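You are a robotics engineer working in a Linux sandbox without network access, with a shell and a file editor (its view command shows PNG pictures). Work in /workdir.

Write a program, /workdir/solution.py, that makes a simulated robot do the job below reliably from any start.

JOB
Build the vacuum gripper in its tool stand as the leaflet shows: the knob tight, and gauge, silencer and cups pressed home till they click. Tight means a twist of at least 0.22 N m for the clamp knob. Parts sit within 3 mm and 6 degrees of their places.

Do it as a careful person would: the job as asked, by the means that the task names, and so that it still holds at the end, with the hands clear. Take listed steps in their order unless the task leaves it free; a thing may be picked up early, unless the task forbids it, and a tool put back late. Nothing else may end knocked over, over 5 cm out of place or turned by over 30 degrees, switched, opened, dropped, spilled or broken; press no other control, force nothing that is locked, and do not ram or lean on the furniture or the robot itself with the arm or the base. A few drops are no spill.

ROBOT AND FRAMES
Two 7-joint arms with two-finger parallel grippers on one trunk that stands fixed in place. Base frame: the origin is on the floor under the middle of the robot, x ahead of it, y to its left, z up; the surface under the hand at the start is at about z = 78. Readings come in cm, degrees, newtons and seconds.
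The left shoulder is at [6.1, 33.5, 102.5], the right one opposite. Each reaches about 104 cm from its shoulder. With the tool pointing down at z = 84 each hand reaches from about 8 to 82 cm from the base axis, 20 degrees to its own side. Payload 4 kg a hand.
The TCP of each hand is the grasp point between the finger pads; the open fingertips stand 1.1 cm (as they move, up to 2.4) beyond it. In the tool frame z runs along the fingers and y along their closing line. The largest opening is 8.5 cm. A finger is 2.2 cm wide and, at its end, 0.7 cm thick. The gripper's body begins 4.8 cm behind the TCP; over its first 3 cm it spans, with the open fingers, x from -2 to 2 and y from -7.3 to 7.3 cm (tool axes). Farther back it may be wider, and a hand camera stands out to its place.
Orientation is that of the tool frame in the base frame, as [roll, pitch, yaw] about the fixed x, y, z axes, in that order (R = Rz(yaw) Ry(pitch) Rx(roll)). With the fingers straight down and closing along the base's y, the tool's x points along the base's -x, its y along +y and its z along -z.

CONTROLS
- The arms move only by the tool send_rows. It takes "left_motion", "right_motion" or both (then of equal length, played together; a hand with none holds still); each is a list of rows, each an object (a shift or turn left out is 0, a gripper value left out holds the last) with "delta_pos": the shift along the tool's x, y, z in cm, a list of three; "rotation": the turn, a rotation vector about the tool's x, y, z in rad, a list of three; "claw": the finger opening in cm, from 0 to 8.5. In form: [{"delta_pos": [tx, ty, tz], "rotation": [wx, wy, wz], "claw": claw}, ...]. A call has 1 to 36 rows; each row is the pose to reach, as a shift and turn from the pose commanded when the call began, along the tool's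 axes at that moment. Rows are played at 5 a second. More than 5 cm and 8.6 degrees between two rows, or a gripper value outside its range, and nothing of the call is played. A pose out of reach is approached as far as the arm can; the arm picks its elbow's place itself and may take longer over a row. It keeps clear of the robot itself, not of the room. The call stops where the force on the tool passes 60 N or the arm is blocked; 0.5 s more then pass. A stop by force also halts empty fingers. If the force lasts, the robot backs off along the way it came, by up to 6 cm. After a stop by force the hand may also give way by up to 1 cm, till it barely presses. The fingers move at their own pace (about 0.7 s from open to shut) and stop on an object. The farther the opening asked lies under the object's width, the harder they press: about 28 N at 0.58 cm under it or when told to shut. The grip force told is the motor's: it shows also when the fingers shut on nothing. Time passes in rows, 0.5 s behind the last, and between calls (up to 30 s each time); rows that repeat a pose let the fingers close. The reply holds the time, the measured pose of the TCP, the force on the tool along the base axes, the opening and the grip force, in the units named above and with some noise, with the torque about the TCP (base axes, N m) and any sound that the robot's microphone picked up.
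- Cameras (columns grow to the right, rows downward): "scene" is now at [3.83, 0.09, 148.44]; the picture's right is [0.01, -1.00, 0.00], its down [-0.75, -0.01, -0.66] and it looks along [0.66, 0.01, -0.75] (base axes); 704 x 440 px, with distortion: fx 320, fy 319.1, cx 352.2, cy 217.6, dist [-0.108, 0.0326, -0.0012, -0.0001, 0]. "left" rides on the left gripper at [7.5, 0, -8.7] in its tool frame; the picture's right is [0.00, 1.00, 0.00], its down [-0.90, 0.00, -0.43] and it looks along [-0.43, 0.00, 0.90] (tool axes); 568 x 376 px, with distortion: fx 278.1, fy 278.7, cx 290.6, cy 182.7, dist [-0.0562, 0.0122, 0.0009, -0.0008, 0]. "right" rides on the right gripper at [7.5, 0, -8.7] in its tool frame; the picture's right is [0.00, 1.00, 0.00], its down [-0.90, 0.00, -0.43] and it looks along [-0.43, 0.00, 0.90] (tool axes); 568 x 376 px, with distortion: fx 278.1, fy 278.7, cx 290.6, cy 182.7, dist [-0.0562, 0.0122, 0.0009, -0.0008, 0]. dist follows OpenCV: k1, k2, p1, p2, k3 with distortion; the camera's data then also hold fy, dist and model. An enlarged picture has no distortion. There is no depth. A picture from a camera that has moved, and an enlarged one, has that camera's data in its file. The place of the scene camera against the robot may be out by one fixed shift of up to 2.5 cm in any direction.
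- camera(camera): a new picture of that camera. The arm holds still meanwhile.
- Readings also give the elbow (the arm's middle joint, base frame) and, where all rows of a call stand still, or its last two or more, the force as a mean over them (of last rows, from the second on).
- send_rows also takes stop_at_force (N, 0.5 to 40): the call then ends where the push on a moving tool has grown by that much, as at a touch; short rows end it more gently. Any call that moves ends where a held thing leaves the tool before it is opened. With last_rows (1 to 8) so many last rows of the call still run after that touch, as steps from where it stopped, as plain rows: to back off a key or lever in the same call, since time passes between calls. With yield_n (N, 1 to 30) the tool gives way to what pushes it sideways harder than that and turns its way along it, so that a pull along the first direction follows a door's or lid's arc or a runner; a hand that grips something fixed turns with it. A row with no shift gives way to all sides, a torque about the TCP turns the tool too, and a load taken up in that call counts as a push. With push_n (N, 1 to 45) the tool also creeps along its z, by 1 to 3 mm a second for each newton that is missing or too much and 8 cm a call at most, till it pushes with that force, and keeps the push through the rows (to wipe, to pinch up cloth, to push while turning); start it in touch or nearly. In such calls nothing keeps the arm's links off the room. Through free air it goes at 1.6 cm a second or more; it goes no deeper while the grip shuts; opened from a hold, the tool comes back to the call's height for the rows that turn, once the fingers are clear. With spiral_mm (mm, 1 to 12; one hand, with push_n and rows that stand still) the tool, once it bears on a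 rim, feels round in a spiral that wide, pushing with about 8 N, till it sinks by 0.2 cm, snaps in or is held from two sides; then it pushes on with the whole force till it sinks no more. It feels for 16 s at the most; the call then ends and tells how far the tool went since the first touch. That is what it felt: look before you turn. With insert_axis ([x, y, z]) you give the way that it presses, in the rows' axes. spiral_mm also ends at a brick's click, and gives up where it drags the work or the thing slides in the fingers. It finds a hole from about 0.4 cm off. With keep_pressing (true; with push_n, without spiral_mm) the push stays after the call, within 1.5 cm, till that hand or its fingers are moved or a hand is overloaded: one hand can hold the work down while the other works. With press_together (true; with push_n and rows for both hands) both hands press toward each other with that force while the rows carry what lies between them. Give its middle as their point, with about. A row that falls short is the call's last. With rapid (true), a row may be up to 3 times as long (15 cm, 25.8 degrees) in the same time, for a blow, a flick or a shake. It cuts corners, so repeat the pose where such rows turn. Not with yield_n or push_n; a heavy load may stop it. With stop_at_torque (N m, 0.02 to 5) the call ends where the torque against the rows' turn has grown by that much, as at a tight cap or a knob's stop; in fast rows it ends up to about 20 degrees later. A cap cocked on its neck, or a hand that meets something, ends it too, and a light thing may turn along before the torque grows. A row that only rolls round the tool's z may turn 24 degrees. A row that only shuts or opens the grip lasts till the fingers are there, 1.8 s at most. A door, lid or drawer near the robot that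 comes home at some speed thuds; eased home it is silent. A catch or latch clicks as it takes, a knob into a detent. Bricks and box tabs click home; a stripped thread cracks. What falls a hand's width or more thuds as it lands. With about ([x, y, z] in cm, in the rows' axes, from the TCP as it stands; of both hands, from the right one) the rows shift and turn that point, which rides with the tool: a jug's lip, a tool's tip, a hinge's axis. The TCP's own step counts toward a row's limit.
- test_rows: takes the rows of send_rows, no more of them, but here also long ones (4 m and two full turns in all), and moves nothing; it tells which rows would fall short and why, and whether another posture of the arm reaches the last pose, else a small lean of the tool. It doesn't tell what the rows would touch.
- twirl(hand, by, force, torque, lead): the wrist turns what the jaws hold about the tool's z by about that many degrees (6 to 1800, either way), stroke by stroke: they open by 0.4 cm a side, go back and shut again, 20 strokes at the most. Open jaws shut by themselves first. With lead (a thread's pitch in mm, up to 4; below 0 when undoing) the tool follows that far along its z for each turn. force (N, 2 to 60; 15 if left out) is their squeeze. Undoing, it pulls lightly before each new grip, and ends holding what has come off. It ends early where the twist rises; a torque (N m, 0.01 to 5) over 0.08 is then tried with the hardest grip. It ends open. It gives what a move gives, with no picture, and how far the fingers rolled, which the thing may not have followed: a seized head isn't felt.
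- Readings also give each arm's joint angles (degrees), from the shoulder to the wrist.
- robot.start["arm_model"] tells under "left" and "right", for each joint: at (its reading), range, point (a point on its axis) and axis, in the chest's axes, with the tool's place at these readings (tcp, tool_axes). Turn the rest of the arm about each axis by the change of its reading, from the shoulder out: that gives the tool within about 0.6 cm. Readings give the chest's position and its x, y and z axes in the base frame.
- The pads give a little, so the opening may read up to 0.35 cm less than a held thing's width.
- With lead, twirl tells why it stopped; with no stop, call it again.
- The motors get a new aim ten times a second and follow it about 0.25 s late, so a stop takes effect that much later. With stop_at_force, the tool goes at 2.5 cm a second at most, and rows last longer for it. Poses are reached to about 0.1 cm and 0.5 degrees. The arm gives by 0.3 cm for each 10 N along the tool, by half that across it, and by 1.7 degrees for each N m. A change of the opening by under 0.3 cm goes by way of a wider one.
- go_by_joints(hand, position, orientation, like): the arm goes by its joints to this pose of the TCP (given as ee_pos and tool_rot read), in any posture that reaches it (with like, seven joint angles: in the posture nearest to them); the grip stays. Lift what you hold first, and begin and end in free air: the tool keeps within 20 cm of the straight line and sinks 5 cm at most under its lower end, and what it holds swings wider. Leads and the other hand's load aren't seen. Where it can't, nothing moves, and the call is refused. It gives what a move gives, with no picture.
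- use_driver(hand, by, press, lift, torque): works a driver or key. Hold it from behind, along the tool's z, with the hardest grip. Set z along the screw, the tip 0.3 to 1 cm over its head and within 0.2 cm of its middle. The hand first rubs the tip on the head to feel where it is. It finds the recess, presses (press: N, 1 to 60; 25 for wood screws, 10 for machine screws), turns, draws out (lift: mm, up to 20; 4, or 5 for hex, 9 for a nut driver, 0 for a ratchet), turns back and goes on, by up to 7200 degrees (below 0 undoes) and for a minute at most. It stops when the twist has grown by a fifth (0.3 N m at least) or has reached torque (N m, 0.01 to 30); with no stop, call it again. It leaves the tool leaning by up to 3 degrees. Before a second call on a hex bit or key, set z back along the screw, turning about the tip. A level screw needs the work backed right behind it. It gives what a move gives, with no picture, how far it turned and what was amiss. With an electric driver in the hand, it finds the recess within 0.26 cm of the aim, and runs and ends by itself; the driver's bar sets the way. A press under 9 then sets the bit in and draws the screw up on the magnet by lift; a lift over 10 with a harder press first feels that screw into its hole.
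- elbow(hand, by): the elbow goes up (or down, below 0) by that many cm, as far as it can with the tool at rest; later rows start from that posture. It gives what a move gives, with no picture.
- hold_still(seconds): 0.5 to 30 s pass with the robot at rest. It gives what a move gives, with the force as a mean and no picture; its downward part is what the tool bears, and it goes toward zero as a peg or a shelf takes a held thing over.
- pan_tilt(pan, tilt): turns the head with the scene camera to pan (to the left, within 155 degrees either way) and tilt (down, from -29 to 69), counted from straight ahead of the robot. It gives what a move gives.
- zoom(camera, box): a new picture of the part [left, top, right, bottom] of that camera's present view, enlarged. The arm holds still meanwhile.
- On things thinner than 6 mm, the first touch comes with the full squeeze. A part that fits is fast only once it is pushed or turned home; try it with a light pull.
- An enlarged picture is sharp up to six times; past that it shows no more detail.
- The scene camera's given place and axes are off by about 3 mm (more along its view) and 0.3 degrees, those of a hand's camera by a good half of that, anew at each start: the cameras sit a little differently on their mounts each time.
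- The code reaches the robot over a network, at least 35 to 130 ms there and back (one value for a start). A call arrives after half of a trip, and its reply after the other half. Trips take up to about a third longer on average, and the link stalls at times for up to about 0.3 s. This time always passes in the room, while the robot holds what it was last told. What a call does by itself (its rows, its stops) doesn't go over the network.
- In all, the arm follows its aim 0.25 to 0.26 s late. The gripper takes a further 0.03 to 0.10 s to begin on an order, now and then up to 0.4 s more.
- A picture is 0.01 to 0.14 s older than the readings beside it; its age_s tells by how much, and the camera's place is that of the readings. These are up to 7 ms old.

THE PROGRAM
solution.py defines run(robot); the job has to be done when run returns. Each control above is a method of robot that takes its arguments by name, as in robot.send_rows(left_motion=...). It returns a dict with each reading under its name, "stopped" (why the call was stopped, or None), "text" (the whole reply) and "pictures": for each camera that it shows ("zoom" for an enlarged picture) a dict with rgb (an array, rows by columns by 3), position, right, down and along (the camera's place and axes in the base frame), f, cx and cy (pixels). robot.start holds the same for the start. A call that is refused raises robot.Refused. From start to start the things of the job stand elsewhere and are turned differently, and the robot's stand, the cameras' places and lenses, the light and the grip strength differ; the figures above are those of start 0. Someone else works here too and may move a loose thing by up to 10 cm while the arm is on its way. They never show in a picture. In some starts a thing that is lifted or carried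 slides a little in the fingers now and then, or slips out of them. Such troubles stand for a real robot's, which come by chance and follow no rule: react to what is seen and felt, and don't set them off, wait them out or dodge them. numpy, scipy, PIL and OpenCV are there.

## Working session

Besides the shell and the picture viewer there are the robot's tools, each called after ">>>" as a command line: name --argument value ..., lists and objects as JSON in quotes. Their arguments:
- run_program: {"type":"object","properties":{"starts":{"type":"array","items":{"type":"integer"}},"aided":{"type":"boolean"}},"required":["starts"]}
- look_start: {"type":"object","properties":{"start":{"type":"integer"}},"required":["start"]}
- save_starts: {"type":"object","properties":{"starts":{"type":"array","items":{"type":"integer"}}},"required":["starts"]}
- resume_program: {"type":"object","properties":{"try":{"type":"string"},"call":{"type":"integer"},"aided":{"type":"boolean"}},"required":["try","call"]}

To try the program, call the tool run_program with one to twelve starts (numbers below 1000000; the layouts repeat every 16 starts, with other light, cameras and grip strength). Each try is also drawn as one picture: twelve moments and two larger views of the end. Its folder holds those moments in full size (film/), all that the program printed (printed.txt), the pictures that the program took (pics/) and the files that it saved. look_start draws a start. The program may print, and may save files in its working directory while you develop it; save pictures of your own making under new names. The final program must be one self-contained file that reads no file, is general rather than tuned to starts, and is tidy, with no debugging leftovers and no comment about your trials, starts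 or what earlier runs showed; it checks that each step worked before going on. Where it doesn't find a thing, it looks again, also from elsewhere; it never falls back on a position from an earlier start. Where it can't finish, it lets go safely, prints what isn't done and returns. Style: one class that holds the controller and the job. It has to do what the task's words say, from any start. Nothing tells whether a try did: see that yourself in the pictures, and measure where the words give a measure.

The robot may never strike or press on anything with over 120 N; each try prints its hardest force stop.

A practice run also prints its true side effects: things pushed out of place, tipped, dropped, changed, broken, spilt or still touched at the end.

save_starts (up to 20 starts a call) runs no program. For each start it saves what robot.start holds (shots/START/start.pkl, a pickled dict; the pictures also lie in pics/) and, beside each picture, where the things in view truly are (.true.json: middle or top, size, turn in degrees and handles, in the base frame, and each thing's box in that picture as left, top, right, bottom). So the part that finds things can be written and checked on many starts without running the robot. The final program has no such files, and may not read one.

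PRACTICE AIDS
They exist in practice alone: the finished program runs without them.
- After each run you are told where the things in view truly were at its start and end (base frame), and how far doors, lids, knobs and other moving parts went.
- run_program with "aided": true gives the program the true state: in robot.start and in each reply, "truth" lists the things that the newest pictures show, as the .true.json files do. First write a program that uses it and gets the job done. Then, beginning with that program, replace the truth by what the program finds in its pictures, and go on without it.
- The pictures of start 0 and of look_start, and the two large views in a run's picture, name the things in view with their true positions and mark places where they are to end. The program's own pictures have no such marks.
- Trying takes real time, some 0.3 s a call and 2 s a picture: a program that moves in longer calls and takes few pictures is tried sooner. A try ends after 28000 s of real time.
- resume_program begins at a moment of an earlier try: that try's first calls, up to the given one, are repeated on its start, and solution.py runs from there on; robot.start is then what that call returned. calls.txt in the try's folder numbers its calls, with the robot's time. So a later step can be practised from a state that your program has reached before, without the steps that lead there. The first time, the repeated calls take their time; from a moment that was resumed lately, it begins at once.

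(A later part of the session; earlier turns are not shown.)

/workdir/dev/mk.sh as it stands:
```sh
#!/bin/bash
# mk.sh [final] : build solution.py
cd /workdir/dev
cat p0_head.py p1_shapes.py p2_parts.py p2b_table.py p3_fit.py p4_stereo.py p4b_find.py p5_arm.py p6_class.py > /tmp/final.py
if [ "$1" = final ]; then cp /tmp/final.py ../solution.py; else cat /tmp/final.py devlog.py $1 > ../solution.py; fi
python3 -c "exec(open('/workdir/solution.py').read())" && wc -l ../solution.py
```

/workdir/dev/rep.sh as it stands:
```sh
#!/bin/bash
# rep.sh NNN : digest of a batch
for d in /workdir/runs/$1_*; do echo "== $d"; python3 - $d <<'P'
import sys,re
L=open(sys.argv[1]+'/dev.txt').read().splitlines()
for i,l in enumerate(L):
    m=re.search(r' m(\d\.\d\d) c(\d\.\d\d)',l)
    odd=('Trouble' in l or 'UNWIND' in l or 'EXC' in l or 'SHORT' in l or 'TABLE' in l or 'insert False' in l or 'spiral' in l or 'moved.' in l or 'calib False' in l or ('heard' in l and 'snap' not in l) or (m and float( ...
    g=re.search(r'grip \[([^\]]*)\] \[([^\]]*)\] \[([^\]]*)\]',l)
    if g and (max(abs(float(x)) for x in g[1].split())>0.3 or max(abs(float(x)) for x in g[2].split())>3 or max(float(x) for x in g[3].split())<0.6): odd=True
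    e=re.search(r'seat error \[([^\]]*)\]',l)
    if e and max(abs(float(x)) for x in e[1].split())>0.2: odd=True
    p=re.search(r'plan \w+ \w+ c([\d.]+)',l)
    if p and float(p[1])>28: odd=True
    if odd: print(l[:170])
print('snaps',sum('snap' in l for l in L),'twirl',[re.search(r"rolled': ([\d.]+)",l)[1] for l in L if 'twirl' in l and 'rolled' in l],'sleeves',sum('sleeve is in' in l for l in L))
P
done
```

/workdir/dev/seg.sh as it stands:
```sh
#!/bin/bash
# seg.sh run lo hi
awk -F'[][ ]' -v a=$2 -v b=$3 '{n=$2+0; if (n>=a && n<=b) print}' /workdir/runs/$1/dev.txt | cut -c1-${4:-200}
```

```bash
cd /workdir/dev; ./mk.sh; sed -n 222,490p p6_class.py
```

```text
1823 ../solution.py
        station, views = pose((x, y, self.floor), (0, 0, side * (ramp(side * azimuth + 20) + turn))), []
        for at in ((-16, 5 * side, 33), (-16, -5 * side, 33), (-11, 0, 33)):
            goal = within_reach(hand, station @ hand_pose(at, 0, (0, -12, 0)))
            self.move(hand, goal) if views else self.travel(hand, goal, 8.5)
            views.insert(0, self.look(hand))
            views[0].free = free_pixels(views[0])
        points = relief(views[0], views[1:], self.floor)
        self.overviews[round(x / 10), round(y / 10)] = Bag(**{**vars(views[0]), 'slopes': None, 'tints': None})
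        station = Bag(at=np.array([x, y]), views=views, points=points[points[:, 2] > self.floor + 0.7])
        stale = in_core(station, self.clutter) & (self.clutter[:, 2] < self.floor + 7)
        rays = unit(station.points - views[0].pose[:3, 3])
        self.clutter = np.vstack([self.clutter[~stale], np.c_[station.points, rays]])
        self.trays = station.trays = trays_among(self.clutter[:, :3], self.floor)
        return station

    def digest(self, station, parts, least=0.95, rise=0, lying=None):
        """Brings the map up to date with a scan, seeking these parts at about so high above the table, and one
        kind also on its side. Near a place where such a part was lost, less than the least score will do."""
        def overlap(a, b):
            inner = carry(a.pose, a.model.middle + 0.7 * (a.model.skin - a.model.middle))
            return np.mean(distance(b.model, carry(inverse(b.pose), inner)) < 0) > 0.15

        known = [t for t in self.things if t.seat or t.fast or not in_core(station, t.pose[:3, 3])
                 or agreement(t.model, t.pose, station.views, self.blockers(t), 0.1) > 0.45]
        chart = chart_of(station, self.floor, rise)
        fresh = [thing for part in parts for thing in sightings(chart, part, FAINT, part is lying)]
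        for thing in fresh:
            thing.score -= self.doubt(thing) + 0.25 * (rise > 0)
        self.things = []
        for thing in sorted(known + fresh, key=lambda t: -t.score - 9 * t.fast):
            if any(thing is t for t in fresh):
                alike = [(t.model, t.pose) for t in self.things if t.part.colour == thing.part.colour and t.part.seats]
                likely = any(part is thing.part and np.linalg.norm(at - thing.pose[:2, 3]) < 15
                             for part, at in self.losses)
                if (thing.score < (FAINT if likely else least)
                        or colour_share(thing.model, thing.pose, station.views, thing.model.coats, alike, 5) < 0.2):
                    continue
            if thing.seat or not any(overlap(thing, t) or overlap(t, thing) for t in self.things):
                self.things.append(thing)
                self.unclutter(thing)

    def dismiss(self, thing):
        """Takes a sighting that was not borne out off the map, and doubts its like from then on."""
        self.mirages.append((thing.part, carry(thing.pose, thing.model.middle)))
        self.forget(thing)

    def doubt(self, thing):
        """Grows with each close look that has shown no such part at this place."""
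        middle = carry(thing.pose, thing.model.middle)
        return 0.25 * sum(part is thing.part and np.linalg.norm(at - middle) < 2 for part, at in self.mirages)

    def unclutter(self, thing):
        """Drops the points that show this thing, also those whose depth was misjudged."""
        back = inverse(thing.pose)
        points, rays = carry(back, self.clutter[:, :3]), self.clutter[:, 3:] @ back[:3, :3].T
        near = np.linalg.norm(points - thing.model.middle, axis=1) < thing.model.radius + 3
        near[near] = np.any([distance(thing.model, points[near] + along * rays[near]) < 0.4
                             for along in np.arange(-2.5, 2.6, 0.5)], 0)
        self.clutter = self.clutter[~near]

    def forget(self, thing):
        self.things = [t for t in self.things if t is not thing]

    def nearer_hand(self, at):
        """The free hand for a job at this point; one that is already out is preferred."""
        free = [hand for hand in self.hands if not hand.load]
        return min(free, key=lambda hand: np.linalg.norm(hand.shoulder[:2] - at[:2]) + 8 * hand.parked)

    def survey(self):
        """Finds the stand, gauges the cameras on it, and maps the parts."""
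        for hand in self.hands:
            self.go_by_joints(hand, hand_pose((38, 47 * SIDE[hand.name], self.floor + 26), 70 * SIDE[hand.name]))
            hand.parked = True
        x, y, turn = MIDDLE
        for lookout in LOOKOUTS:
            self.digest(self.scan(x, y, turn), [STAND], 0.8)
            x, y, turn, _ = lookout
            if self.things:
                stand = self.things[0]
                if self.calibrate(stand):
                    break
                self.dismiss(stand)
                x, y = stand.pose[:2, 3]
        else:
            raise RuntimeError('the tool stand was not found')
        stand.seat, stand.score = True, np.inf
        self.things, self.built, self.overviews, self.clutter = [stand], {'stand': stand}, {}, self.clutter[:0]
        for x, y in STATIONS:
            self.digest(self.scan(x, y), LEAFLET)

    def calibrate(self, stand):
        """Measures the stand and each camera's mount by views from all round, and the stand's height by touch.
        Tells whether all the views show the stand as it should be."""
        hands = sorted(self.hands, key=lambda h: np.linalg.norm(h.shoulder - stand.pose[:3, 3]))
        for hand in hands:
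            views = self.views_round(hand, stand)
            for rise in (1.0, 0.002) if hand is hands[0] else (0.002,):
                place, mount = fit_mount(stand.model, upright(stand.pose, self.floor), views, rise)
                match, reversed_match = [agreement(stand.model, place @ spin(a), views) for a in STAND.facings]
                if match < max(0.72, reversed_match):
                    return False
                stand.pose, hand.mount = place, mount
                if rise == 1.0:
                    self.feel_floor(hand, stand)
        return True

    def views_round(self, hand, stand):
        top, points, views = carry(stand.pose, (0, 0, 1.6)), self.obstacles(), []
        for turn, pitch, away in ((30, -15, 28), (70, 0, 19), (160, 0, 19), (250, 0, 19), (250, 15, 30)):
            tool = hand_pose((0, 0, 0), bearing(hand, top) + SIDE[hand.name] * turn) @ pose(turn=(0, pitch, 0))
            goals = [within_reach(hand, shifted(tool, top - carry(tool @ MOUNT, (0, 0, away + more))), top)
                     for more in (0, 4, 8, 12)]
            self.travel(hand, max(goals, key=lambda goal: self.room(hand, goal, 8.5, points, 2.5)))
            views.append(self.look(hand, top, 8.5))
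        return views

    def feel_floor(self, hand, stand):
        """Touches the top of the stand with the shut fingers, to learn the height of the table."""
        spots = carry(stand.pose, [(-5.5, 0.5, 1.6), (5.5, 0.5, 1.6)])
        spot = min(spots, key=lambda p: np.linalg.norm(p - hand.shoulder))
        tool = within_reach(hand, hand_pose(spot + 10 * UP, hand_terms(hand.aim)[3]), spot)
        self.travel(hand, tool, 0)
        tips = corners((-1.12, 1.12), (-0.7, 0.7), (fingertip(0),))
        drop = carry(tool, tips)[:, 2].min() - spot[2]
        if self.move(hand, shifted(tool, -(drop + 0.8) * UP), 0.4, stop_at_force=4):
            self.move(hand, shifted(hand.aim, -0.15 * UP))
            felt = carry(self.tool(hand), tips)[:, 2].min() - 1.6
        else:
            felt = np.inf
        self.floor = felt if abs(felt - stand.pose[2, 3]) < 0.5 else stand.pose[2, 3]
        self.move(hand, tool)

    def search(self, part):
        """Goes on looking the table over, from other sides and farther out, till such a part is found."""
        while not self.loose(part):
            if not self.lookouts:
                raise RuntimeError(f'no {part.name} was found')
            x, y, turn, least = self.lookouts.pop(0)
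            self.seek(part, self.scan(x, y, turn), least)

    def seek(self, part, station, least=0.95):
        """Takes in a scan. A part that is still missing is also sought on top of the stand and the work."""
        at_work = np.abs(station.at - self.built['stand'].pose[:2, 3]).max() < 20
        if at_work:
            self.follow_stand(station)
        self.digest(station, self.wanted(), least, 0, part)
        for rise in (1.4, 4.4, 5.8):
            if at_work and self.missing(part):
                self.digest(station, [part], least - 0.15, rise, part)

    def follow_stand(self, station):
        """If the scan shows that the stand has been moved, moves it on the map with all that is built on it."""
        stand, work = self.built['stand'], [thing for thing in self.things if thing.seat]
        before = agreement(stand.model, stand.pose, station.views, self.blockers(stand), 0.05)
        for seen in sightings(chart_of(station, self.floor), STAND, 0.7) if before < 0.6 else ():
            change = upright(seen.pose, self.floor) @ inverse(stand.pose)
            blockers = [(thing.model, change @ thing.pose) for thing in work if thing is not stand]
            place, match = fit(stand.model, change @ stand.pose, station.views, LEVEL_SLACK, blockers)
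            if match > max(before + 0.15, 0.6):
                change = upright(place, self.floor) @ inverse(stand.pose)
                for thing in work:
                    thing.pose = change @ thing.pose
                print('The tool stand has been moved.')
                break
        for thing in work:
            self.unclutter(thing)

    def measure(self, hand, thing):
        """Measures the thing, and the seats that it is close to, in two close views. Tells whether it is there."""
        at, radius = carry(thing.pose, thing.model.middle), max(thing.model.radius + 1.2, 3.8)
        views, points = [self.look(hand, at, radius)], self.obstacles()
        sides = [within_reach(hand, hand.aim @ pose((0, side, -1)), at) for side in (-5, 5)]
        self.move(hand, max(sides, key=lambda tool: self.room(hand, tool, hand.width, points, 2.5)))
        views.append(self.look(hand, at, radius))
        blockers = self.blockers(thing)
        place, match = locate(thing.part, thing.pose, views, blockers)
        if match < 0.55 or colour_share(thing.model, place, views, thing.model.coats, blockers) < 0.12:
            return False
        thing.pose, thing.score = place, max(thing.score, 1.3)
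        self.unclutter(thing)
        for seat in self.open_seats(thing.part):
            if np.linalg.norm(self.seat_pose(seat)[:2, 3] - place[:2, 3]) < 1:
                self.measure_host(seat, views)
        return True

    def measure_host(self, seat, views):
        """Measures the part that bears the seat. Tells whether it, or else the stand, is seen where it was."""
        host, stand = self.built[seat.host], self.built['stand']
        place, match = fit(host.model, host.pose, views, LEVEL_SLACK, self.blockers(host), 0.25)
        if match > 0.5:
            host.pose = upright(place, host.pose[2, 3])
        return match > 0.5 or agreement(stand.model, stand.pose, views, self.blockers(stand), 0.12) > 0.5

    def measure_grip(self, hand, view, least):
        """Measures how the held part sits in the fingers. It is taken to have slid or tipped along the pads
        only if that fits the view clearly better."""
        def refit(starts, along, deep, tip, reach):
            slack = (along, 0.03 + 0.02 * rock, deep, 0.2 + rock, tip, 3)
            return max((fit(model, start, [view], slack, (), reach, view.tool) for start in starts), key=lambda f: f[1])

        def moved(shift, tip, side):
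            return view.tool @ pivot @ pose(shift, (side, tip, 0)) @ inverse(pivot) @ load.grip

        load = hand.load
        model, rock, pivot = load.thing.model, load.hold.rock, pose(carry(load.grip, load.hold.at))
        pitch, sides = 3 if model.radius > 4 else 0.02, (0, -1.5 * rock, 1.5 * rock) if rock else (0,)
        held = [moved((0, 0, 0), 0, side) for side in sides]
        place, match = refit(held[:1], 0.05, 0.03, pitch, 0.2)
        if match < 0.85:
            slid = [refit(held, 0.3, 0.8, tip, 0.7) for tip in (pitch, 15)]
            if max(match, slid[0][1], slid[1][1]) < 0.6 + 0.04 * rock:
                slides = corners(np.arange(-1.2, 1.3, 0.3), (0,), np.arange(-0.3, 1.6, 0.3))
                starts = [moved(shift, tip, side) for shift in slides for tip in range(-30, 31, 5) for side in sides]
                starts.sort(key=lambda start: -agreement(model, start, [view], (), 0.1))
                slid.append(refit(starts[:4], 0.3, 0.3, 5, 0.3))
            place, match = max([(place, match)] + [(p, m - 0.08 * (i + 1)) for i, (p, m) in enumerate(slid)],
                               key=lambda f: f[1])
        if match < least:
            raise RuntimeError(f'the {load.thing.part.name} does not sit in the fingers as it should')
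        load.thing.pose, load.grip = place, inverse(view.tool) @ place

    # ---- planning

    def open_seats(self, part):
        return [seat for seat in self.seats if seat.part is part and not seat.thing and seat.host in self.built]

    def seat_pose(self, seat):
        return self.built[seat.host].pose @ seat.offset

    def wanted(self):
        return [part for part in LEAFLET if any(seat.part is part and not seat.thing for seat in self.seats)]

    def loose(self, part):
        """The surest sightings of such parts, no more than are needed."""
        return [thing for thing in self.things if thing.part is part and not thing.seat][:len(self.open_seats(part))]

    def missing(self, part):
        return sum(thing.score > SURE for thing in self.loose(part)) < len(self.open_seats(part))

    def seat_goals(self, thing):
        """The poses at which the thing may go in, or the one at which it has begun to. The gauge is to
        face as in the leaflet if it can."""
        part, goals = thing.part, []
        for seat in self.open_seats(part):
            for turn in part.turns:
                place = self.seat_pose(seat) @ spin(turn)
                error = inverse(place) @ thing.pose
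                begun = (np.hypot(*error[:2, 3]) < 0.4 and error[2, 3] < part.entry
                         and np.linalg.norm(turn_of(error)) < 9)
                goals.append(Bag(seat=seat, turn=spin(turn), pose=place, rise=part.entry + 1.5, begun=begun,
                                 cost=15 * (part.kind == 'gauge' and turn != 0)))
        return [goal for goal in goals if goal.begun] or goals

    def table_goals(self, thing):
        """The poses at which the thing may be set down on bare table, to be taken anew. A tipped thing is
        to be turned toward upright on the way, if the hand has room for that."""
        model, points, tilt = thing.model, self.obstacles(thing), tilt_of(thing.pose)
        rests = [(0, 14)] if tilt < 45 else [(0, 14), (90, 60)] if tilt < 112 else [(90, 20), (180, 75)]
        spots = []
        for x in (33, 37, 42, 48):
            for y in range(-24, 25, 4):
                foot = np.vstack([circle(r, self.floor, (x, y)) for r in np.arange(0, min(model.radius, 3) + 0.8, 0.3)])
                free = np.linalg.norm(points[:, :2] - (x, y), axis=1).min() - model.radius
                spots.append((ramp(4 - free) * 3 + 20 * self.roughness(foot) + 0.1 * abs(y), x, y))
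        return [Bag(seat=None, pose=pose((x, y, self.floor), (0, 0, turn)) @ resting(model, (0, tip, 0)), rise=3,
                    begun=False, cost=cost + more)
                for cost, x, y in sorted(spots)[:4] for tip, more in rests for turn in range(0, 360, 20)]

    def roughness(self, points):
```

>>> run_program --starts '[176,164,165,166]'

```text
start 176: the program ran to its end; ended at 977 s after 429 calls; force stops 0; side effects: none; picture: runs/026_start176/film.png
truly, at the start (base frame, cm): tool stand middle [67.0, -2.2, 78.8], turned -86.0 degrees; tool flange middle [77.9, 8.4, 81.4], turned -88.0 degrees; ejector block middle [58.8, 31.1, 79.9], turned -90.0 degrees; black cross arm middle [55.5, 10.1, 80.1], turned -4.0 degrees; orange cross arm middle [66.6, 26.5, 80.5], turned -90.0 degrees; spacer sleeve middle [73.5, -15.1, 78.9], turned 43.0 degrees; spacer sleeve middle [64.6, -23.1, 79.3], turned -20.0 degrees; spacer sleeve middle [56.3, -33.6, 79.3], turned -44.0 degrees; spacer sleeve middle [60.3, -39.1, 79.3], turned -24.0 degrees; clamp knob middle [79.0, -9.3, 78.9], turned 74.0 degrees; vacuum gauge middle [67.9, -41.8, 80.4], turned -14.0 degrees; bronze silencer middle [52.9, -27.4, 80.1], turned -94.0 degrees; suction cup middle [51.3, -10.6, 79.3], turned 97.0 degrees; suction cup middle [64.3, -17.9, 79.7], turned -109.0 degrees; suction cup middle [70.1, -33.1, 79.7], turned 115.0 degrees; suction cup middle [52.9, -40.9, 79.5], turned -136.0 degrees
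truly, at the end (base frame, cm): tool stand middle [67.0, -2.2, 78.8], turned -86.0 degrees; tool flange middle [67.0, -2.2, 82.2], turned -87.0 degrees; ejector block middle [67.0, -2.3, 81.7], turned -87.0 degrees; black cross arm middle [67.0, -2.3, 84.7], turned -43.0 degrees; orange cross arm middle [67.0, -2.3, 84.7], turned -132.0 degrees; spacer sleeve middle [71.8, 3.1, 84.9], turned -13.0 degrees; spacer sleeve middle [61.7, 2.6, 84.9], turned -61.0 degrees; spacer sleeve middle [72.3, -7.2, 84.9], turned -43.0 degrees; spacer sleeve middle [62.2, -7.7, 84.9], turned 66.0 degrees; clamp knob middle [67.0, -2.2, 84.9], turned 180.0 degrees; vacuum gauge middle [66.7, 3.3, 83.6], turned -86.0 degrees; bronze silencer middle [67.3, -7.9, 83.7], turned -173.0 degrees; suction cup middle [62.2, -7.7, 87.2], turned -156.0 degrees; suction cup middle [71.8, 3.1, 87.2], turned 179.0 degrees; suction cup middle [61.7, 2.6, 87.2], turned 28.0 degrees; suction cup middle [72.3, -7.2, 87.2], turned 152.0 degrees
[429] The vacuum gripper is built.
real 969 cpu 207 MB 257

start 164: the program ran to its end; ended at 999 s after 467 calls; force stops 0; side effects: none; picture: runs/026_start164/film.png
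truly, at the start (base frame, cm): tool stand middle [66.5, -3.0, 78.8], turned 9.0 degrees; tool flange middle [83.4, 17.0, 81.4], turned 1.0 degrees; ejector block middle [58.8, 26.1, 79.9], turned -90.0 degrees; black cross arm middle [52.3, -4.0, 80.1], turned 97.0 degrees; orange cross arm middle [69.1, 13.9, 80.5], turned -142.0 degrees; spacer sleeve middle [64.7, -25.9, 79.3], turned 90.0 degrees; spacer sleeve middle [65.3, -14.4, 78.9], turned 73.0 degrees; spacer sleeve middle [52.9, -31.7, 78.9], turned -133.0 degrees; spacer sleeve middle [75.9, -26.6, 79.3], turned -65.0 degrees; clamp knob middle [58.5, -13.7, 78.9], turned 140.0 degrees; vacuum gauge middle [65.0, -39.7, 80.4], turned -55.0 degrees; bronze silencer middle [56.7, -37.1, 80.5], turned -99.0 degrees; suction cup middle [79.8, -6.3, 79.4], turned 101.0 degrees; suction cup middle [77.3, -16.9, 79.3], turned 117.0 degrees; suction cup middle [63.3, -31.5, 79.7], turned 154.0 degrees; suction cup middle [62.4, -46.4, 79.7], turned -122.0 degrees
truly, at the end (base frame, cm): tool stand middle [64.3, 0.1, 78.8], turned 4.0 degrees; tool flange middle [64.3, 0.1, 82.2], turned 5.0 degrees; ejector block middle [64.4, 0.1, 81.7], turned 4.0 degrees; black cross arm middle [64.4, 0.1, 84.7], turned 50.0 degrees; orange cross arm middle [64.4, 0.1, 84.7], turned 139.0 degrees; spacer sleeve middle [59.0, 4.8, 84.9], turned 108.0 degrees; spacer sleeve middle [59.9, -5.4, 84.9], turned 48.0 degrees; spacer sleeve middle [69.9, -4.6, 84.9], turned -129.0 degrees; spacer sleeve middle [69.0, 5.6, 84.9], turned -14.0 degrees; clamp knob middle [64.3, 0.1, 84.9], turned 80.0 degrees; vacuum gauge middle [58.8, -0.3, 83.6], turned 4.0 degrees; bronze silencer middle [70.0, 0.5, 83.7], turned -104.0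 degrees; suction cup middle [69.0, 5.7, 87.2], turned 90.0 degrees; suction cup middle [69.9, -4.6, 87.2], turned -179.0 degrees; suction cup middle [59.8, -5.4, 87.2], turned -110.0 degrees; suction cup middle [59.0, 4.8, 87.2], turned 93.0 degrees
[467] The vacuum gripper is built.
real 960 cpu 176 MB 254

start 165: the program ran to its end; ended at 1119 s after 497 calls; force stops 0; side effects: none; picture: runs/026_start165/film.png
truly, at the start (base frame, cm): tool stand middle [61.3, -2.5, 78.8], turned -91.0 degrees; tool flange middle [48.6, -4.6, 81.4], turned 82.0 degrees; ejector block middle [57.1, 29.4, 79.9], turned 92.0 degrees; black cross arm middle [75.2, 8.7, 80.1], turned -124.0 degrees; orange cross arm middle [66.6, 25.4, 80.5], turned 64.0 degrees; spacer sleeve middle [46.5, 4.7, 78.9], turned -173.0 degrees; spacer sleeve middle [49.9, -11.4, 78.9], turned 33.0 degrees; spacer sleeve middle [68.8, -32.1, 79.3], turned -105.0 degrees; spacer sleeve middle [56.3, -37.7, 79.3], turned -8.0 degrees; clamp knob middle [76.7, -22.5, 78.9], turned 15.0 degrees; vacuum gauge middle [51.8, -29.2, 80.4], turned -155.0 degrees; bronze silencer middle [46.0, -25.0, 80.1], turned 65.0 degrees; suction cup middle [71.2, -3.1, 79.3], turned 131.0 degrees; suction cup middle [69.7, -15.4, 79.5], turned 28.0 degrees; suction cup middle [67.5, -37.0, 79.7], turned -155.0 degrees; suction cup middle [59.4, -27.0, 79.7], turned -42.0 degrees
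truly, at the end (base frame, cm): tool stand middle [61.3, -2.5, 78.8], turned -91.0 degrees; tool flange middle [61.3, -2.5, 82.2], turned -91.0 degrees; ejector block middle [61.3, -2.4, 81.7], turned -92.0 degrees; black cross arm middle [61.3, -2.5, 84.7], turned -46.0 degrees; orange cross arm middle [61.3, -2.5, 84.7], turned -137.0 degrees; spacer sleeve middle [56.1, -7.4, 84.9], turned 143.0 degrees; spacer sleeve middle [66.3, -7.6, 84.9], turned -29.0 degrees; spacer sleeve middle [56.3, 2.7, 84.9], turned -122.0 degrees; spacer sleeve middle [66.5, 2.4, 84.9], turned -7.0 degrees; clamp knob middle [61.3, -2.5, 84.9], turned 39.0 degrees; vacuum gauge middle [61.5, 3.2, 83.6], turned -93.0 degrees; bronze silencer middle [61.1, -8.0, 83.7], turned 61.0 degrees; suction cup middle [56.1, -7.4, 87.2], turned 24.0 degrees; suction cup middle [66.5, 2.5, 87.2], turned 27.0 degrees; suction cup middle [56.3, 2.7, 87.2], turned 54.0 degrees; suction cup middle [66.3, -7.7, 87.2], turned -103.0 degrees
[188] Trouble: the black cross arm does not go in.
[497] The vacuum gripper is built.
real 1176 cpu 206 MB 252

start 166: the program ran to its end; ended at 1050 s after 463 calls; force stops 0; side effects: none; picture: runs/026_start166/film.png
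truly, at the start (base frame, cm): tool stand middle [62.9, 2.7, 78.8], turned -89.0 degrees; tool flange middle [51.1, 3.3, 81.4], turned -24.0 degrees; ejector block middle [51.1, 36.4, 79.9], turned 90.0 degrees; black cross arm middle [77.9, 32.8, 80.1], turned 110.0 degrees; orange cross arm middle [70.8, 14.7, 80.1], turned -1.0 degrees; spacer sleeve middle [46.6, -8.0, 78.9], turned 180.0 degrees; spacer sleeve middle [62.5, -8.6, 78.9], turned 72.0 degrees; spacer sleeve middle [57.3, -35.9, 79.3], turned -44.0 degrees; spacer sleeve middle [50.5, -33.6, 79.3], turned -40.0 degrees; clamp knob middle [72.3, 5.5, 78.9], turned 89.0 degrees; vacuum gauge middle [58.4, -23.1, 80.4], turned 96.0 degrees; bronze silencer middle [51.4, -4.3, 80.1], turned -123.0 degrees; suction cup middle [76.2, -18.6, 79.3], turned -43.0 degrees; suction cup middle [77.1, -3.7, 79.3], turned 159.0 degrees; suction cup middle [58.3, -14.0, 79.7], turned -71.0 degrees; suction cup middle [69.3, -29.6, 79.7], turned -30.0 degrees
truly, at the end (base frame, cm): tool stand middle [62.9, 2.7, 78.8], turned -89.0 degrees; tool flange middle [63.0, 2.7, 82.2], turned -89.0 degrees; ejector block middle [62.9, 2.8, 81.7], turned -89.0 degrees; black cross arm middle [63.0, 2.8, 84.7], turned -46.0 degrees; orange cross arm middle [62.9, 2.8, 84.7], turned -135.0 degrees; spacer sleeve middle [57.9, -2.3, 84.9], turned -106.0 degrees; spacer sleeve middle [67.9, -2.4, 84.9], turned -140.0 degrees; spacer sleeve middle [57.9, 7.9, 84.9], turned -164.0 degrees; spacer sleeve middle [67.9, 7.8, 84.9], turned -143.0 degrees; clamp knob middle [63.0, 2.7, 84.9], turned 177.0 degrees; vacuum gauge middle [62.8, 8.4, 83.6], turned -88.0 degrees; bronze silencer middle [63.0, -2.8, 83.7], turned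 -106.0 degrees; suction cup middle [68.0, -2.4, 87.2], turned -42.0 degrees; suction cup middle [68.0, 7.9, 87.2], turned 83.0 degrees; suction cup middle [57.9, 7.9, 87.2], turned -131.0 degrees; suction cup middle [57.9, -2.4, 87.2], turned 90.0 degrees
[463] The vacuum gripper is built.
real 1095 cpu 199 MB 253
```

```bash
cd /workdir; dev/rep.sh 026; dev/seg.sh 026_start165 150 215
```

```text
== /workdir/runs/026_start164
[50 84s] calib False [66.57 -3.02 77.98] y8.7 t0.0 [(array([ 7.5,  0. , -8.7]), array([-0., -0.,  0.])), (array([ 7.54, -0.08, -8.85]), array([ 0.15, -0.06,  0.  ]))] flo
[228 416s]   grip [-0.06 -0.01  0.01] [-0.  -0.3 -0. ] [0.56 0.53 0.56 0.57 0.55 0.55 0.52] w 2.27 32.7
snaps 6 twirl ['800.0', '770.0', '605.0'] sleeves 4
== /workdir/runs/026_start165
[159 284s]   grip [ 0.03  0.   -0.67] [ 0.  -2.2 -0.6] [0.44 0.87 0.86] w 2.23 27.8
[167 294s] send_rows {'push_n': 9, 'spiral_mm': 3} ->  {'the left tool went since the first touch': [0.04, 0.11, 0.0]}
[168 313s]   insert False err [0.05 0.13 0.39] F [-0.3  0.4  1.1] calls 6
[177 324s] send_rows {'push_n': 9, 'spiral_mm': 3} ->  {'the left tool went since the first touch': [-0.12, 0.25, 0.01]}
[178 343s]   insert False err [0.05 0.16 0.44] F [ 0.7 -0.8  0.6] calls 6
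[187 354s] send_rows {'push_n': 9, 'spiral_mm': 3} ->  {'the left tool went since the first touch': [0.15, 0.03, 0.0]}
[188 372s]   insert False err [0.2  0.04 0.37] F [-5.  -0.7 15.5] calls 6
[188 372s] Trouble: the black cross arm does not go in.
[248 485s] plan knob right c25.0 hold(0, 0, 1.2) take [ 76.6 -22.5  80.9] y180 lean[ 0. -5.] -> TABLE [36.9  0.1 80.9] y160 lean[-2. -5.] (1.0s)
[255 498s] plan knob right c21.7 hold(0, 0, 1.2) take [ 76.5 -22.5  81. ] y-180 lean[ 0. -5.] -> TABLE [33.1 -0.1 80.9] y-20 lean[2. 5.] (0.7s)
snaps 6 twirl ['800.0', '800.0', '583.0'] sleeves 4
== /workdir/runs/026_start166
[187 335s] send_rows {'push_n': 9, 'spiral_mm': 3} -> stopped in row 4 (left hand): it sank and bears again, or is held from two sides; the comm {'the left tool went sinc
[197 351s] plan knob left c21.8 hold(0, 0, 1.2) take [72.1  5.5 81. ] y150 lean[-2. -4.] -> TABLE [32.9 -0.1 80.9] y-150 lean[ 2. -4.] (0.8s)
[438 979s] send_rows {'push_n': 9, 'spiral_mm': 3} ->  {'the right tool went since the first touch': [1.94, 0.17, -2.58]}
[439 1001s]   insert False err [ 2.87  0.97 -0.87] F [-1.1  0.3  2.2] calls 6
[443 1005s]   grip [-0.19 -0.01  0.31] [1.9 0.  0.3] [0.67 0.86 0.81 0.85 0.85 0.83 0.87] w 3.15 40.4
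[448 1012s] send_rows {'push_n': 9, 'spiral_mm': 3} ->  {'the right tool went since the first touch': [0.16, 0.34, -0.29]}
[449 1030s]   insert False err [ 0.21  0.3  -0.6 ] F [0.8 0.3 6.8] calls 6
[452 1031s] heard pop
snaps 7 twirl ['800.0', '750.0', '630.0'] sleeves 4
== /workdir/runs/026_start176
[131 237s]   grip [-0.02  0.02  0.41] [ 0.  -0.2  0.1] [0.66 0.96 0.96] w 3.4 28.0
[178 306s] plan knob right c31.6 hold(0, 0, 1.2) take [78.6 -9.4 80.9] y-165 lean[  2. -10.] -> TABLE [32.8  0.2 80.9] y135 lean[-7. -7.] (2.9s)
[185 322s] plan knob right c25.5 hold(0, 0, 1.2) take [78.7 -9.2 81. ] y165 lean[ -3. -10.] -> TABLE [33.2 -0.2 80.9] y-35 lean[6. 8.] (0.6s)
[242 591s]   seat error [-0.05  0.03  0.22] y-0.1 t0.0
[376 880s]   grip [-0.01 -0.04 -0.01] [ 4.4 -0.  -0. ] [0.82 0.82 0.8  0.83 0.82 0.81 0.82] w 3.18 27.7
snaps 6 twirl ['800.0', '740.0', '651.0'] sleeves 4
[151 270s]   locate black [75.28  8.79 78.02] y-124.3 t0.0 moved [-0.11  0.06  0.07] m0.91 c0.70
[151 270s] plan black left c8.1 hold(1.3, 0, 0.9) take [74.4  7.8 80.8] y-124 lean[-3. -4.] -> seat [60.3 -1.5 85.4] y134 lean[0. 0.] (0.3s)
[159 284s]   grip [ 0.03  0.   -0.67] [ 0.  -2.2 -0.6] [0.44 0.87 0.86] w 2.23 27.8
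[159 284s]   host block [0.03 0.05 0.  ] [0. 0. 0.] 0.81
[159 284s] plan black left c16.9 hold(1.3, 0, 0.9) take [74.4  7.8 80.8] y-124 lean[-3. -4.] -> seat [60.4 -1.5 84.6] y134 lean[-2. -2.] (0.0s)
[162 287s]   grip [-0. -0. -0.] [ 0.  -0.1  0. ] [0.87] w 2.23 27.3
[162 287s]   host block [ 0.1  -0.01  0.  ] [ 0.   0.  -0.1] 0.87
[165 291s] send_rows {'push_n': 9} ->  {}
[167 294s] send_rows {'push_n': 9, 'spiral_mm': 3} ->  {'the left tool went since the first touch': [0.04, 0.11, 0.0]}
[168 313s]   insert False err [0.05 0.13 0.39] F [-0.3  0.4  1.1] calls 6
[172 316s]   grip [ 0. -0. -0.] [ 0.  -0.   0.1] [0.89] w 2.23 28.5
[172 316s]   host block [-0.04  0.03  0.  ] [ 0.   0.  -0.3] 0.83
[175 321s] send_rows {'push_n': 9} ->  {}
[177 324s] send_rows {'push_n': 9, 'spiral_mm': 3} ->  {'the left tool went since the first touch': [-0.12, 0.25, 0.01]}
[178 343s]   insert False err [0.05 0.16 0.44] F [ 0.7 -0.8  0.6] calls 6
[182 346s]   grip [ 0. -0. -0.] [0.  0.  0.1] [0.85 0.85 0.85] w 2.23 27.4
[182 346s]   host block [-0.07 -0.02  0.  ] [0.  0.  0.1] 0.92
[185 351s] send_rows {'push_n': 9} ->  {}
[187 354s] send_rows {'push_n': 9, 'spiral_mm': 3} ->  {'the left tool went since the first touch': [0.15, 0.03, 0.0]}
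[188 372s]   insert False err [0.2  0.04 0.37] F [-5.  -0.7 15.5] calls 6
[188 372s] Trouble: the black cross arm does not go in.
[194 384s] elbow {'hand': 'left', 'by': 25} ->  {}
[204 404s] recovered cup [ 59. -27.] t0 1.73; knob [ 77. -22.] t0 1.68; gauge [ 52. -29.] t0 1.59; sleeve [ 50. -11.] t0 1.58; sleeve [46.  5.] t0 1.57; cup [71. -3.] t1 1.55; sleeve [ 56. -38.] t0 1.
[204 404s] plan black right c3.1 hold(1.3, 0, 0.9) take [34.2 -7.5 81. ] y-160 lean[-0.  0.] -> seat [62.2 -3.4 85.2] y134 lean[0. 0.] (0.5s)
[209 423s]   locate black [33.17 -8.04 77.95] y20.2 t0.2 moved [ 0.17 -0.08 -0.45] m0.91 c0.63
[209 423s] plan black right c2.4 hold(1.3, 0, 0.9) take [34.4 -7.6 80.6] y-160 lean[0. 0.] -> seat [62.2 -3.4 85.2] y134 lean[0. 0.] (0.5s)
```

```bash
cd /workdir; dev/seg.sh 026_start166 420 470 260; sed -n 430,458p runs/026_start166/calls.txt | cut -c1-260; cat dev/devlog.py; cat dev/lv.py
```

```text
[420 950s]   locate cup [57.76  7.8  85.86] y-59.2 t0.1 moved [0.01 0.06 0.07] m0.89 c0.98
[420 950s]   host black [-0.04 -0.    0.  ] [ 0.   0.  -0.4] 0.86
[420 950s]   seat error [ 0.01 -0.    0.07] y-14.6 t0.1
[420 950s] The suction cup is in its place.
[420 950s] plan cup right c9.9 hold(0, 0, 2.4) take [76.9 -4.1 81.4] y-105 lean[19. -5.] -> seat [67.5  7.9 89.2] y-163 lean[  6. -19.] (1.3s)
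[425 957s]   locate cup [77.34 -3.58 78.28] y-0.1 t5.3 moved [0.32 0.18 0.29] m0.91 c0.97
[425 957s] plan cup right c8.5 hold(0, 0, 2.4) take [77.1 -4.  81.7] y-89 lean[17. -5.] -> seat [67.5  7.9 89.2] y-163 lean[  4. -14.] (1.1s)
[433 972s]   grip [-0.03 -0.03  0.17] [ 2.1 -0.   0.2] [0.7  0.82 0.67 0.76 0.85 0.72 0.81] w 3.15 40.7
[433 972s]   host orange [-0.    0.01  0.  ] [ 0.   0.  -0.5] 0.92
[436 975s] send_rows {'push_n': 9} ->  {}
[438 979s] send_rows {'push_n': 9, 'spiral_mm': 3} ->  {'the right tool went since the first touch': [1.94, 0.17, -2.58]}
[439 1001s]   insert False err [ 2.87  0.97 -0.87] F [-1.1  0.3  2.2] calls 6
[443 1005s]   grip [-0.19 -0.01  0.31] [1.9 0.  0.3] [0.67 0.86 0.81 0.85 0.85 0.83 0.87] w 3.15 40.4
[443 1005s]   host orange [-0.01 -0.08  0.  ] [ 0.  0. -1.] 0.92
[446 1009s] send_rows {'push_n': 9} ->  {}
[448 1012s] send_rows {'push_n': 9, 'spiral_mm': 3} ->  {'the right tool went since the first touch': [0.16, 0.34, -0.29]}
[449 1030s]   insert False err [ 0.21  0.3  -0.6 ] F [0.8 0.3 6.8] calls 6
[450 1030s] heard snap
[452 1031s] heard pop
[453 1033s]   grip [-0.03 -0.02 -0.01] [-1.2 -0.  -0.1] [0.85 0.84 0.77 0.83 0.91 0.8  0.78] w 3.15 41.2
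[453 1033s]   host orange [0.07 0.06 0.  ] [0. 0. 0.] 0.85
[456 1037s] heard snap
[456 1037s] send_rows {'push_n': 9} ->  {}
[456 1039s]   insert True err [-0.11 -0.15 -0.17] F [-0.2  0.3  0.6] calls 3
[461 1043s]   locate cup [67.99  7.89 85.84] y-74.6 t0.0 moved [ 0.01 -0.03  0.05] m0.94 c0.97
[461 1043s]   host orange [-0.01 -0.01  0.  ] [ 0.  0. -0.] 0.94
[461 1043s]   seat error [-0.   -0.01  0.05] y-120.0 t0.0
[461 1043s] The suction cup is in its place.
[463 1050s] The vacuum gripper is built.
430 967.7 s send_rows
431 967.9 s test_rows
432 971.9 s send_rows
433 972.0 s zoom
434 973.5 s send_rows
435 975.4 s send_rows
436 976.8 s send_rows
437 978.7 s send_rows
438 998.1 s send_rows
439 1001.1 s send_rows
440 1002.7 s send_rows
441 1002.9 s test_rows
442 1004.9 s send_rows
443 1005.0 s zoom
444 1006.6 s send_rows
445 1008.6 s send_rows
446 1010.0 s send_rows
447 1011.6 s send_rows
448 1028.5 s send_rows
449 1029.7 s send_rows
450 1031.3 s send_rows
451 1031.5 s test_rows
452 1033.3 s send_rows
453 1033.3 s zoom
454 1035.3 s send_rows
455 1037.3 s send_rows
456 1038.8 s send_rows
457 1039.8 s send_rows
458 1041.8 s send_rows


# ================= DEV ONLY =================
import pickle, time
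np.set_printoptions(suppress=True, precision=2, linewidth=200)
_LOG = []; _S = Bag(n=0, b=None, lines=[], t0=time.time())
def _say(*a):
    _S.lines.append(f"[{_S.n} {_S.b.state['clock']:.0f}s] " + ' '.join(str(x) for x in a))
def _fmt(p): return f"{p[:3,3].round(2)} y{heading(p):.1f} t{tilt_of(p):.1f}"
def _tf(p): t = hand_terms(p); return f"{t[:3].round(1)} y{t[3]:.0f} lean{t[4:6].round(0)}"
class _Spy:
    def __init__(s, r): s.r = r; s.start = r.start; s.Refused = r.Refused
    def __getattr__(s, k):
        def f(**a):
            _S.n += 1
            try: out = getattr(s.r, k)(**a)
            except s.r.Refused as e:
                _LOG.append((k, a, str(e))); raise
            o = dict(out); o['pictures'] = {c: {q: v for q, v in p.items() if q != 'rgb'} for c, p in out.get('pictures', {}).items()}
            _LOG.append((k, a, o))
            if k == 'test_rows' and 'fall short' in out['text']: _say('SHORT', out['text'][:300])
            if out.get('heard'): _say('heard', out['heard'])
            if k in ('twirl', 'elbow') or 'push_n' in a or (out.get('stopped') and 'as much as was asked' not in out['stopped']):
                _say(k, {q: v for q, v in a.items() if 'motion' not in q and q != 'insert_axis'}, '->', (out.get('stopped') or '')[:90], {q: v for q, v in out.items() if q in ('fingers rolled', 'strokes') or 'since' in q})
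            return out
        return f
def _wrap(name, after=None, before=None):
    old = getattr(GripperBuilder, name)
    def new(self, *a, **k):
        pre = before(self, *a, **k) if before else None
        t = time.process_time(); out = old(self, *a, **k); _S.dt = time.process_time() - t
        if after: after(self, out, pre, *a, **k)
        return out
    setattr(GripperBuilder, name, new)
_wrap('calibrate', lambda s, o, p, st: _say('calib', o, _fmt(st.pose), [(h.mount[:3, 3].round(2), turn_of(inverse(MOUNT) @ h.mount).round(2)) for h in s.hands], 'floor', round(s.floor, 3)))
def _things(s): return '; '.join(f"{t.part.kind} {carry(t.pose, t.model.middle)[:2].round(0)} t{tilt_of(t.pose):.0f} {t.score:.2f}" for t in s.things if not t.seat and (t.score > 1 or any(t is u for u in [u for u in s.things if u.part is t.part and not u.seat][:len(t.part.seats)])))
_wrap('survey', lambda s, o, p: _say('survey', len(s.clutter), _things(s)))
_wrap('recover', lambda s, o, p, part: _say('recovered', _things(s)))
_wrap('plan', lambda s, o, p, *a: _say(f"plan {o.take.thing.part.kind} {o.hand.name} c{o.cost:.1f} hold{o.take.hold.at} take {_tf(o.take.tool)} -> {'seat' if o.goal.seat else 'TABLE'} {_tf(o.goal.pose @ inverse(o.take.grip))} ({_S.dt:.1f}s)"))
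_loc = locate
def locate(part, place, views, blockers):
    p, m = _loc(part, place, views, blockers)
    _say(f"  locate {part.kind} {_fmt(p)} moved {(p[:3,3]-place[:3,3]).round(2)} m{m:.2f} c{colour_share(part.model, p, views, part.model.coats, blockers):.2f}"); return p, m
_fit = fit
def fit(*a, **k):
    o = _fit(*a, **k); _S.fits = getattr(_S, 'fits', [])[-8:] + [o[1]]; return o
def _d(a, b): d = inverse(a) @ b; return f"{d[:3,3].round(2)} {turn_of(d).round(1)}"
_wrap('measure_grip', lambda s, o, p, h, v, l: _say('  grip', (carry(h.load.grip, h.load.hold.at) - carry(p, h.load.hold.at)).round(2), turn_of(h.load.grip @ inverse(p)).round(1), np.round(_S.fits, 2), 'w', s.reading(h, 'width'), s.reading(h, 'gripper_force')), lambda s, h, v, l: (setattr(_S, 'fits', []), h.load.grip)[1])
_wrap('measure_host', lambda s, o, p, seat, v: _say('  host', seat.host, _d(p, s.built[seat.host].pose), round(_S.fits[-1], 2)), lambda s, seat, v: s.built[seat.host].pose)
_wrap('insert', lambda s, o, p, h, g: _say('  insert', o, 'err', ((s.tool(h) @ h.load.grip)[:3, 3] - g.pose[:3, 3]).round(2), 'F', s.reading(h, 'contact_force'), 'calls', _S.n - p), lambda s, h, g: _S.n)
def _claim(s, t, a):
    for seat in s.open_seats(t.part):
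        if np.linalg.norm(s.seat_pose(seat)[:2, 3] - t.pose[:2, 3]) < 1: _say('  seat error', _fmt(inverse(s.seat_pose(seat)) @ t.pose))
_wrap('claim', None, _claim)
_wrap('unwind', None, lambda s, h: _say('UNWIND', h.name, s.reading(h, 'joint angles')))
_print = print
def print(*a):
    _say(*a)
    import sys, traceback
    if sys.exc_info()[0] not in (None, RuntimeError): _say('EXC', traceback.format_exc())
    if not str(a[0]).endswith('its place.') or 'Trouble' in a[0]: _print(f'[{_S.n}]', *a)
def run(robot):
    _S.b = GripperBuilder(_Spy(robot))
    try: _S.b.run()
    finally:
        if type(robot).__name__ != 'Replay':
            pickle.dump((robot.start, _LOG), open('log.pkl', 'wb')); open('dev.txt', 'w').write('\n'.join(_S.lines) + '\n')
            _print('real', round(time.time() - _S.t0), 'cpu', round(time.process_time()), 'MB', __import__('resource').getrusage(0).ru_maxrss // 1024)
"""load views of a run: V = run_views(g, run)"""
import pickle, re, sys, numpy as np, cv2
sys.path.insert(0,'/workdir/dev')
from util import *
from scipy.spatial.transform import Rotation
def final():
    g={}; exec(compile(open('/tmp/final.py').read(),'final','exec'),g); return g
class RV:
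    def __init__(s,g,run):
        s.g=g; s.run='/workdir/runs/'+run
        s.start,s.log=pickle.load(open(s.run+'/log.pkl','rb'))
        s.txt=open(s.run+'/dev.txt').read().splitlines()
        line=[l for l in s.txt if ' calib True' in l][0]
        arr=[np.array([float(x) for x in a.split(',')]) for a in re.findall(r'array\(\[([^\]]*)\]\)',line)]
        s.mount={}
        for i,h in enumerate(('left','right')):
            m=g['MOUNT']@g['pose'](turn=arr[2*i+1]); m[:3,3]=arr[2*i]; s.mount[h]=m
        s.floor=float(line.split('floor')[1]); s.bal={}
        s.files=dict(zip(s.zooms(),sorted(glob.glob(s.run+'/pics/*_zoom.png'),key=lambda f:int(os.path.basename(f).split('_')[0]))))
        for h in ('left','right'):
            n=next(i+1 for i,(k,a,o) in enumerate(s.log) if k=='zoom' and a['camera']==h and a['box'][3]-a['box'][1]>300 and abs(a['box'][1])<1e-6 and abs(a['box'][0]-56.8)<.01); s.view(n)
    def state(s,n):
        for k,a,o in s.log[:n][::-1]:
            if isinstance(o,dict) and 'left_ee_pos' in o: return o
        return s.start
    def zooms(s,lo=0,hi=10**6): return [i+1 for i,(k,a,o) in enumerate(s.log) if k=='zoom' and lo<=i+1<=hi]
    def view(s,n):
        g=s.g; k,a,o=s.log[n-1]; h=a['camera']; st=s.state(n)
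        pic=dict(o['pictures']['zoom']); pic['rgb']=cv2.imread(s.files[n])[...,::-1].copy()
        v=g['view_of'](pic); v.rgb=pic['rgb']; v.hand=h
        if h not in s.bal:
            t=np.median(v.image[:v.size[1]//2].reshape(-1,3),0); s.bal[h]=np.float32(g['TABLE_COLOUR']*t[1]/t)
        tool=np.eye(4); tool[:3,3]=st[h+'_ee_pos']; tool[:3,:3]=v.pose[:3,:3]@g['MOUNT'][:3,:3].T
        v.tool,v.pose,v.balance=tool,tool@s.mount[h],s.bal[h]
        v.width=st[h+'_width']; v.blockers=[(g['hand_model'](round(float(v.width),1),False),tool)]
        return v
def sheet(ims,out,cols=4,size=420):
    rows=(len(ims)+cols-1)//cols
    S=np.full((rows*size,cols*size,3),255,np.uint8)
    for i,im in enumerate(ims):
        if max(im.shape[:2])>size:
            k=size/max(im.shape[:2]); im=cv2.resize(im,None,fx=k,fy=k,interpolation=cv2.INTER_AREA)
        im=im[:size,:size]; S[i//cols*size:i//cols*size+im.shape[0],i%cols*size:i%cols*size+im.shape[1]]=im
    cv2.imwrite(out,S[...,::-1])
class Done(Exception): pass
class Replay:
    class Refused(Exception): pass
    def __init__(s,run,upto=10**9):
        s.run='/workdir/runs/'+run; s.start,s.log=pickle.load(open(s.run+'/log.pkl','rb')); s.n=0; s.upto=upto
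        zs=[i+1 for i,(k,a,o) in enumerate(s.log) if k=='zoom']
        s.files=dict(zip(zs,sorted(glob.glob(s.run+'/pics/*_zoom.png'),key=lambda f:int(os.path.basename(f).split('_')[0]))))
    def __getattr__(s,k):
        def f(**a):
            if s.n>=min(s.upto,len(s.log)): raise Done('end')
            kk,aa,o=s.log[s.n]; s.n+=1
            if kk!=k: raise Done(f'diverged at {s.n}: {k} vs {kk}')
            if isinstance(o,str): raise s.Refused(o)
            if k=='zoom':
                o=dict(o); p=dict(o['pictures']['zoom']); p['rgb']=cv2.imread(s.files[s.n])[...,::-1].copy(); o['pictures']={'zoom':p}
            return o
        return f
def station(g,b,vs,x,y):
    for v in vs: v.free=g['free_pixels'](v)
    pts=g['relief'](vs[0],vs[1:],b.floor)
    b.overviews[round(x/10),round(y/10)]=vs[0]
    s=Bag(at=np.array([x,y]),views=vs,points=pts[pts[:,2]>b.floor+0.7])
    stale=g['in_core'](s,b.clutter)&(b.clutter[:,2]<b.floor+7); b.clutter=np.vstack([b.clutter[~stale],np.c_[s.points,g['unit'](s.points-vs[0].pose[:3,3])]]); b.trays=s.trays=g['trays_among'](b.clutter[:,:3],b.floor)
    return s
def surveyed(g,run,least=0.95):
    """builder with the survey of a logged run digested"""
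    r=RV(g,run); b=g['GripperBuilder'](Replay(run)); b.floor=r.floor; b.rv=r
    for h in b.hands: h.mount=r.mount[h.name]; h.balance=r.bal[h.name]
    line=[l for l in r.txt if ' calib True' in l][0]
    n=int(line[1:].split()[0]); m=re.search(r'True \[([^\]]*)\] y(\S+)',line)
    st=g['thing_of'](g['STAND'],g['pose']([float(x) for x in m[1].split()],(0,0,float(m[2]))),np.inf); st.seat=True
    b.things=[st]; b.built={'stand':st}
    zs=r.zooms()[:18] if int(run[:3])<20 else r.zooms(n+1)[:18]
    for i,(x,y) in enumerate(g['STATIONS']):
        b.digest(station(g,b,[r.view(n) for n in zs[3*i:3*i+3]][::-1],x,y),g['LEAFLET'],least)
    return b
```

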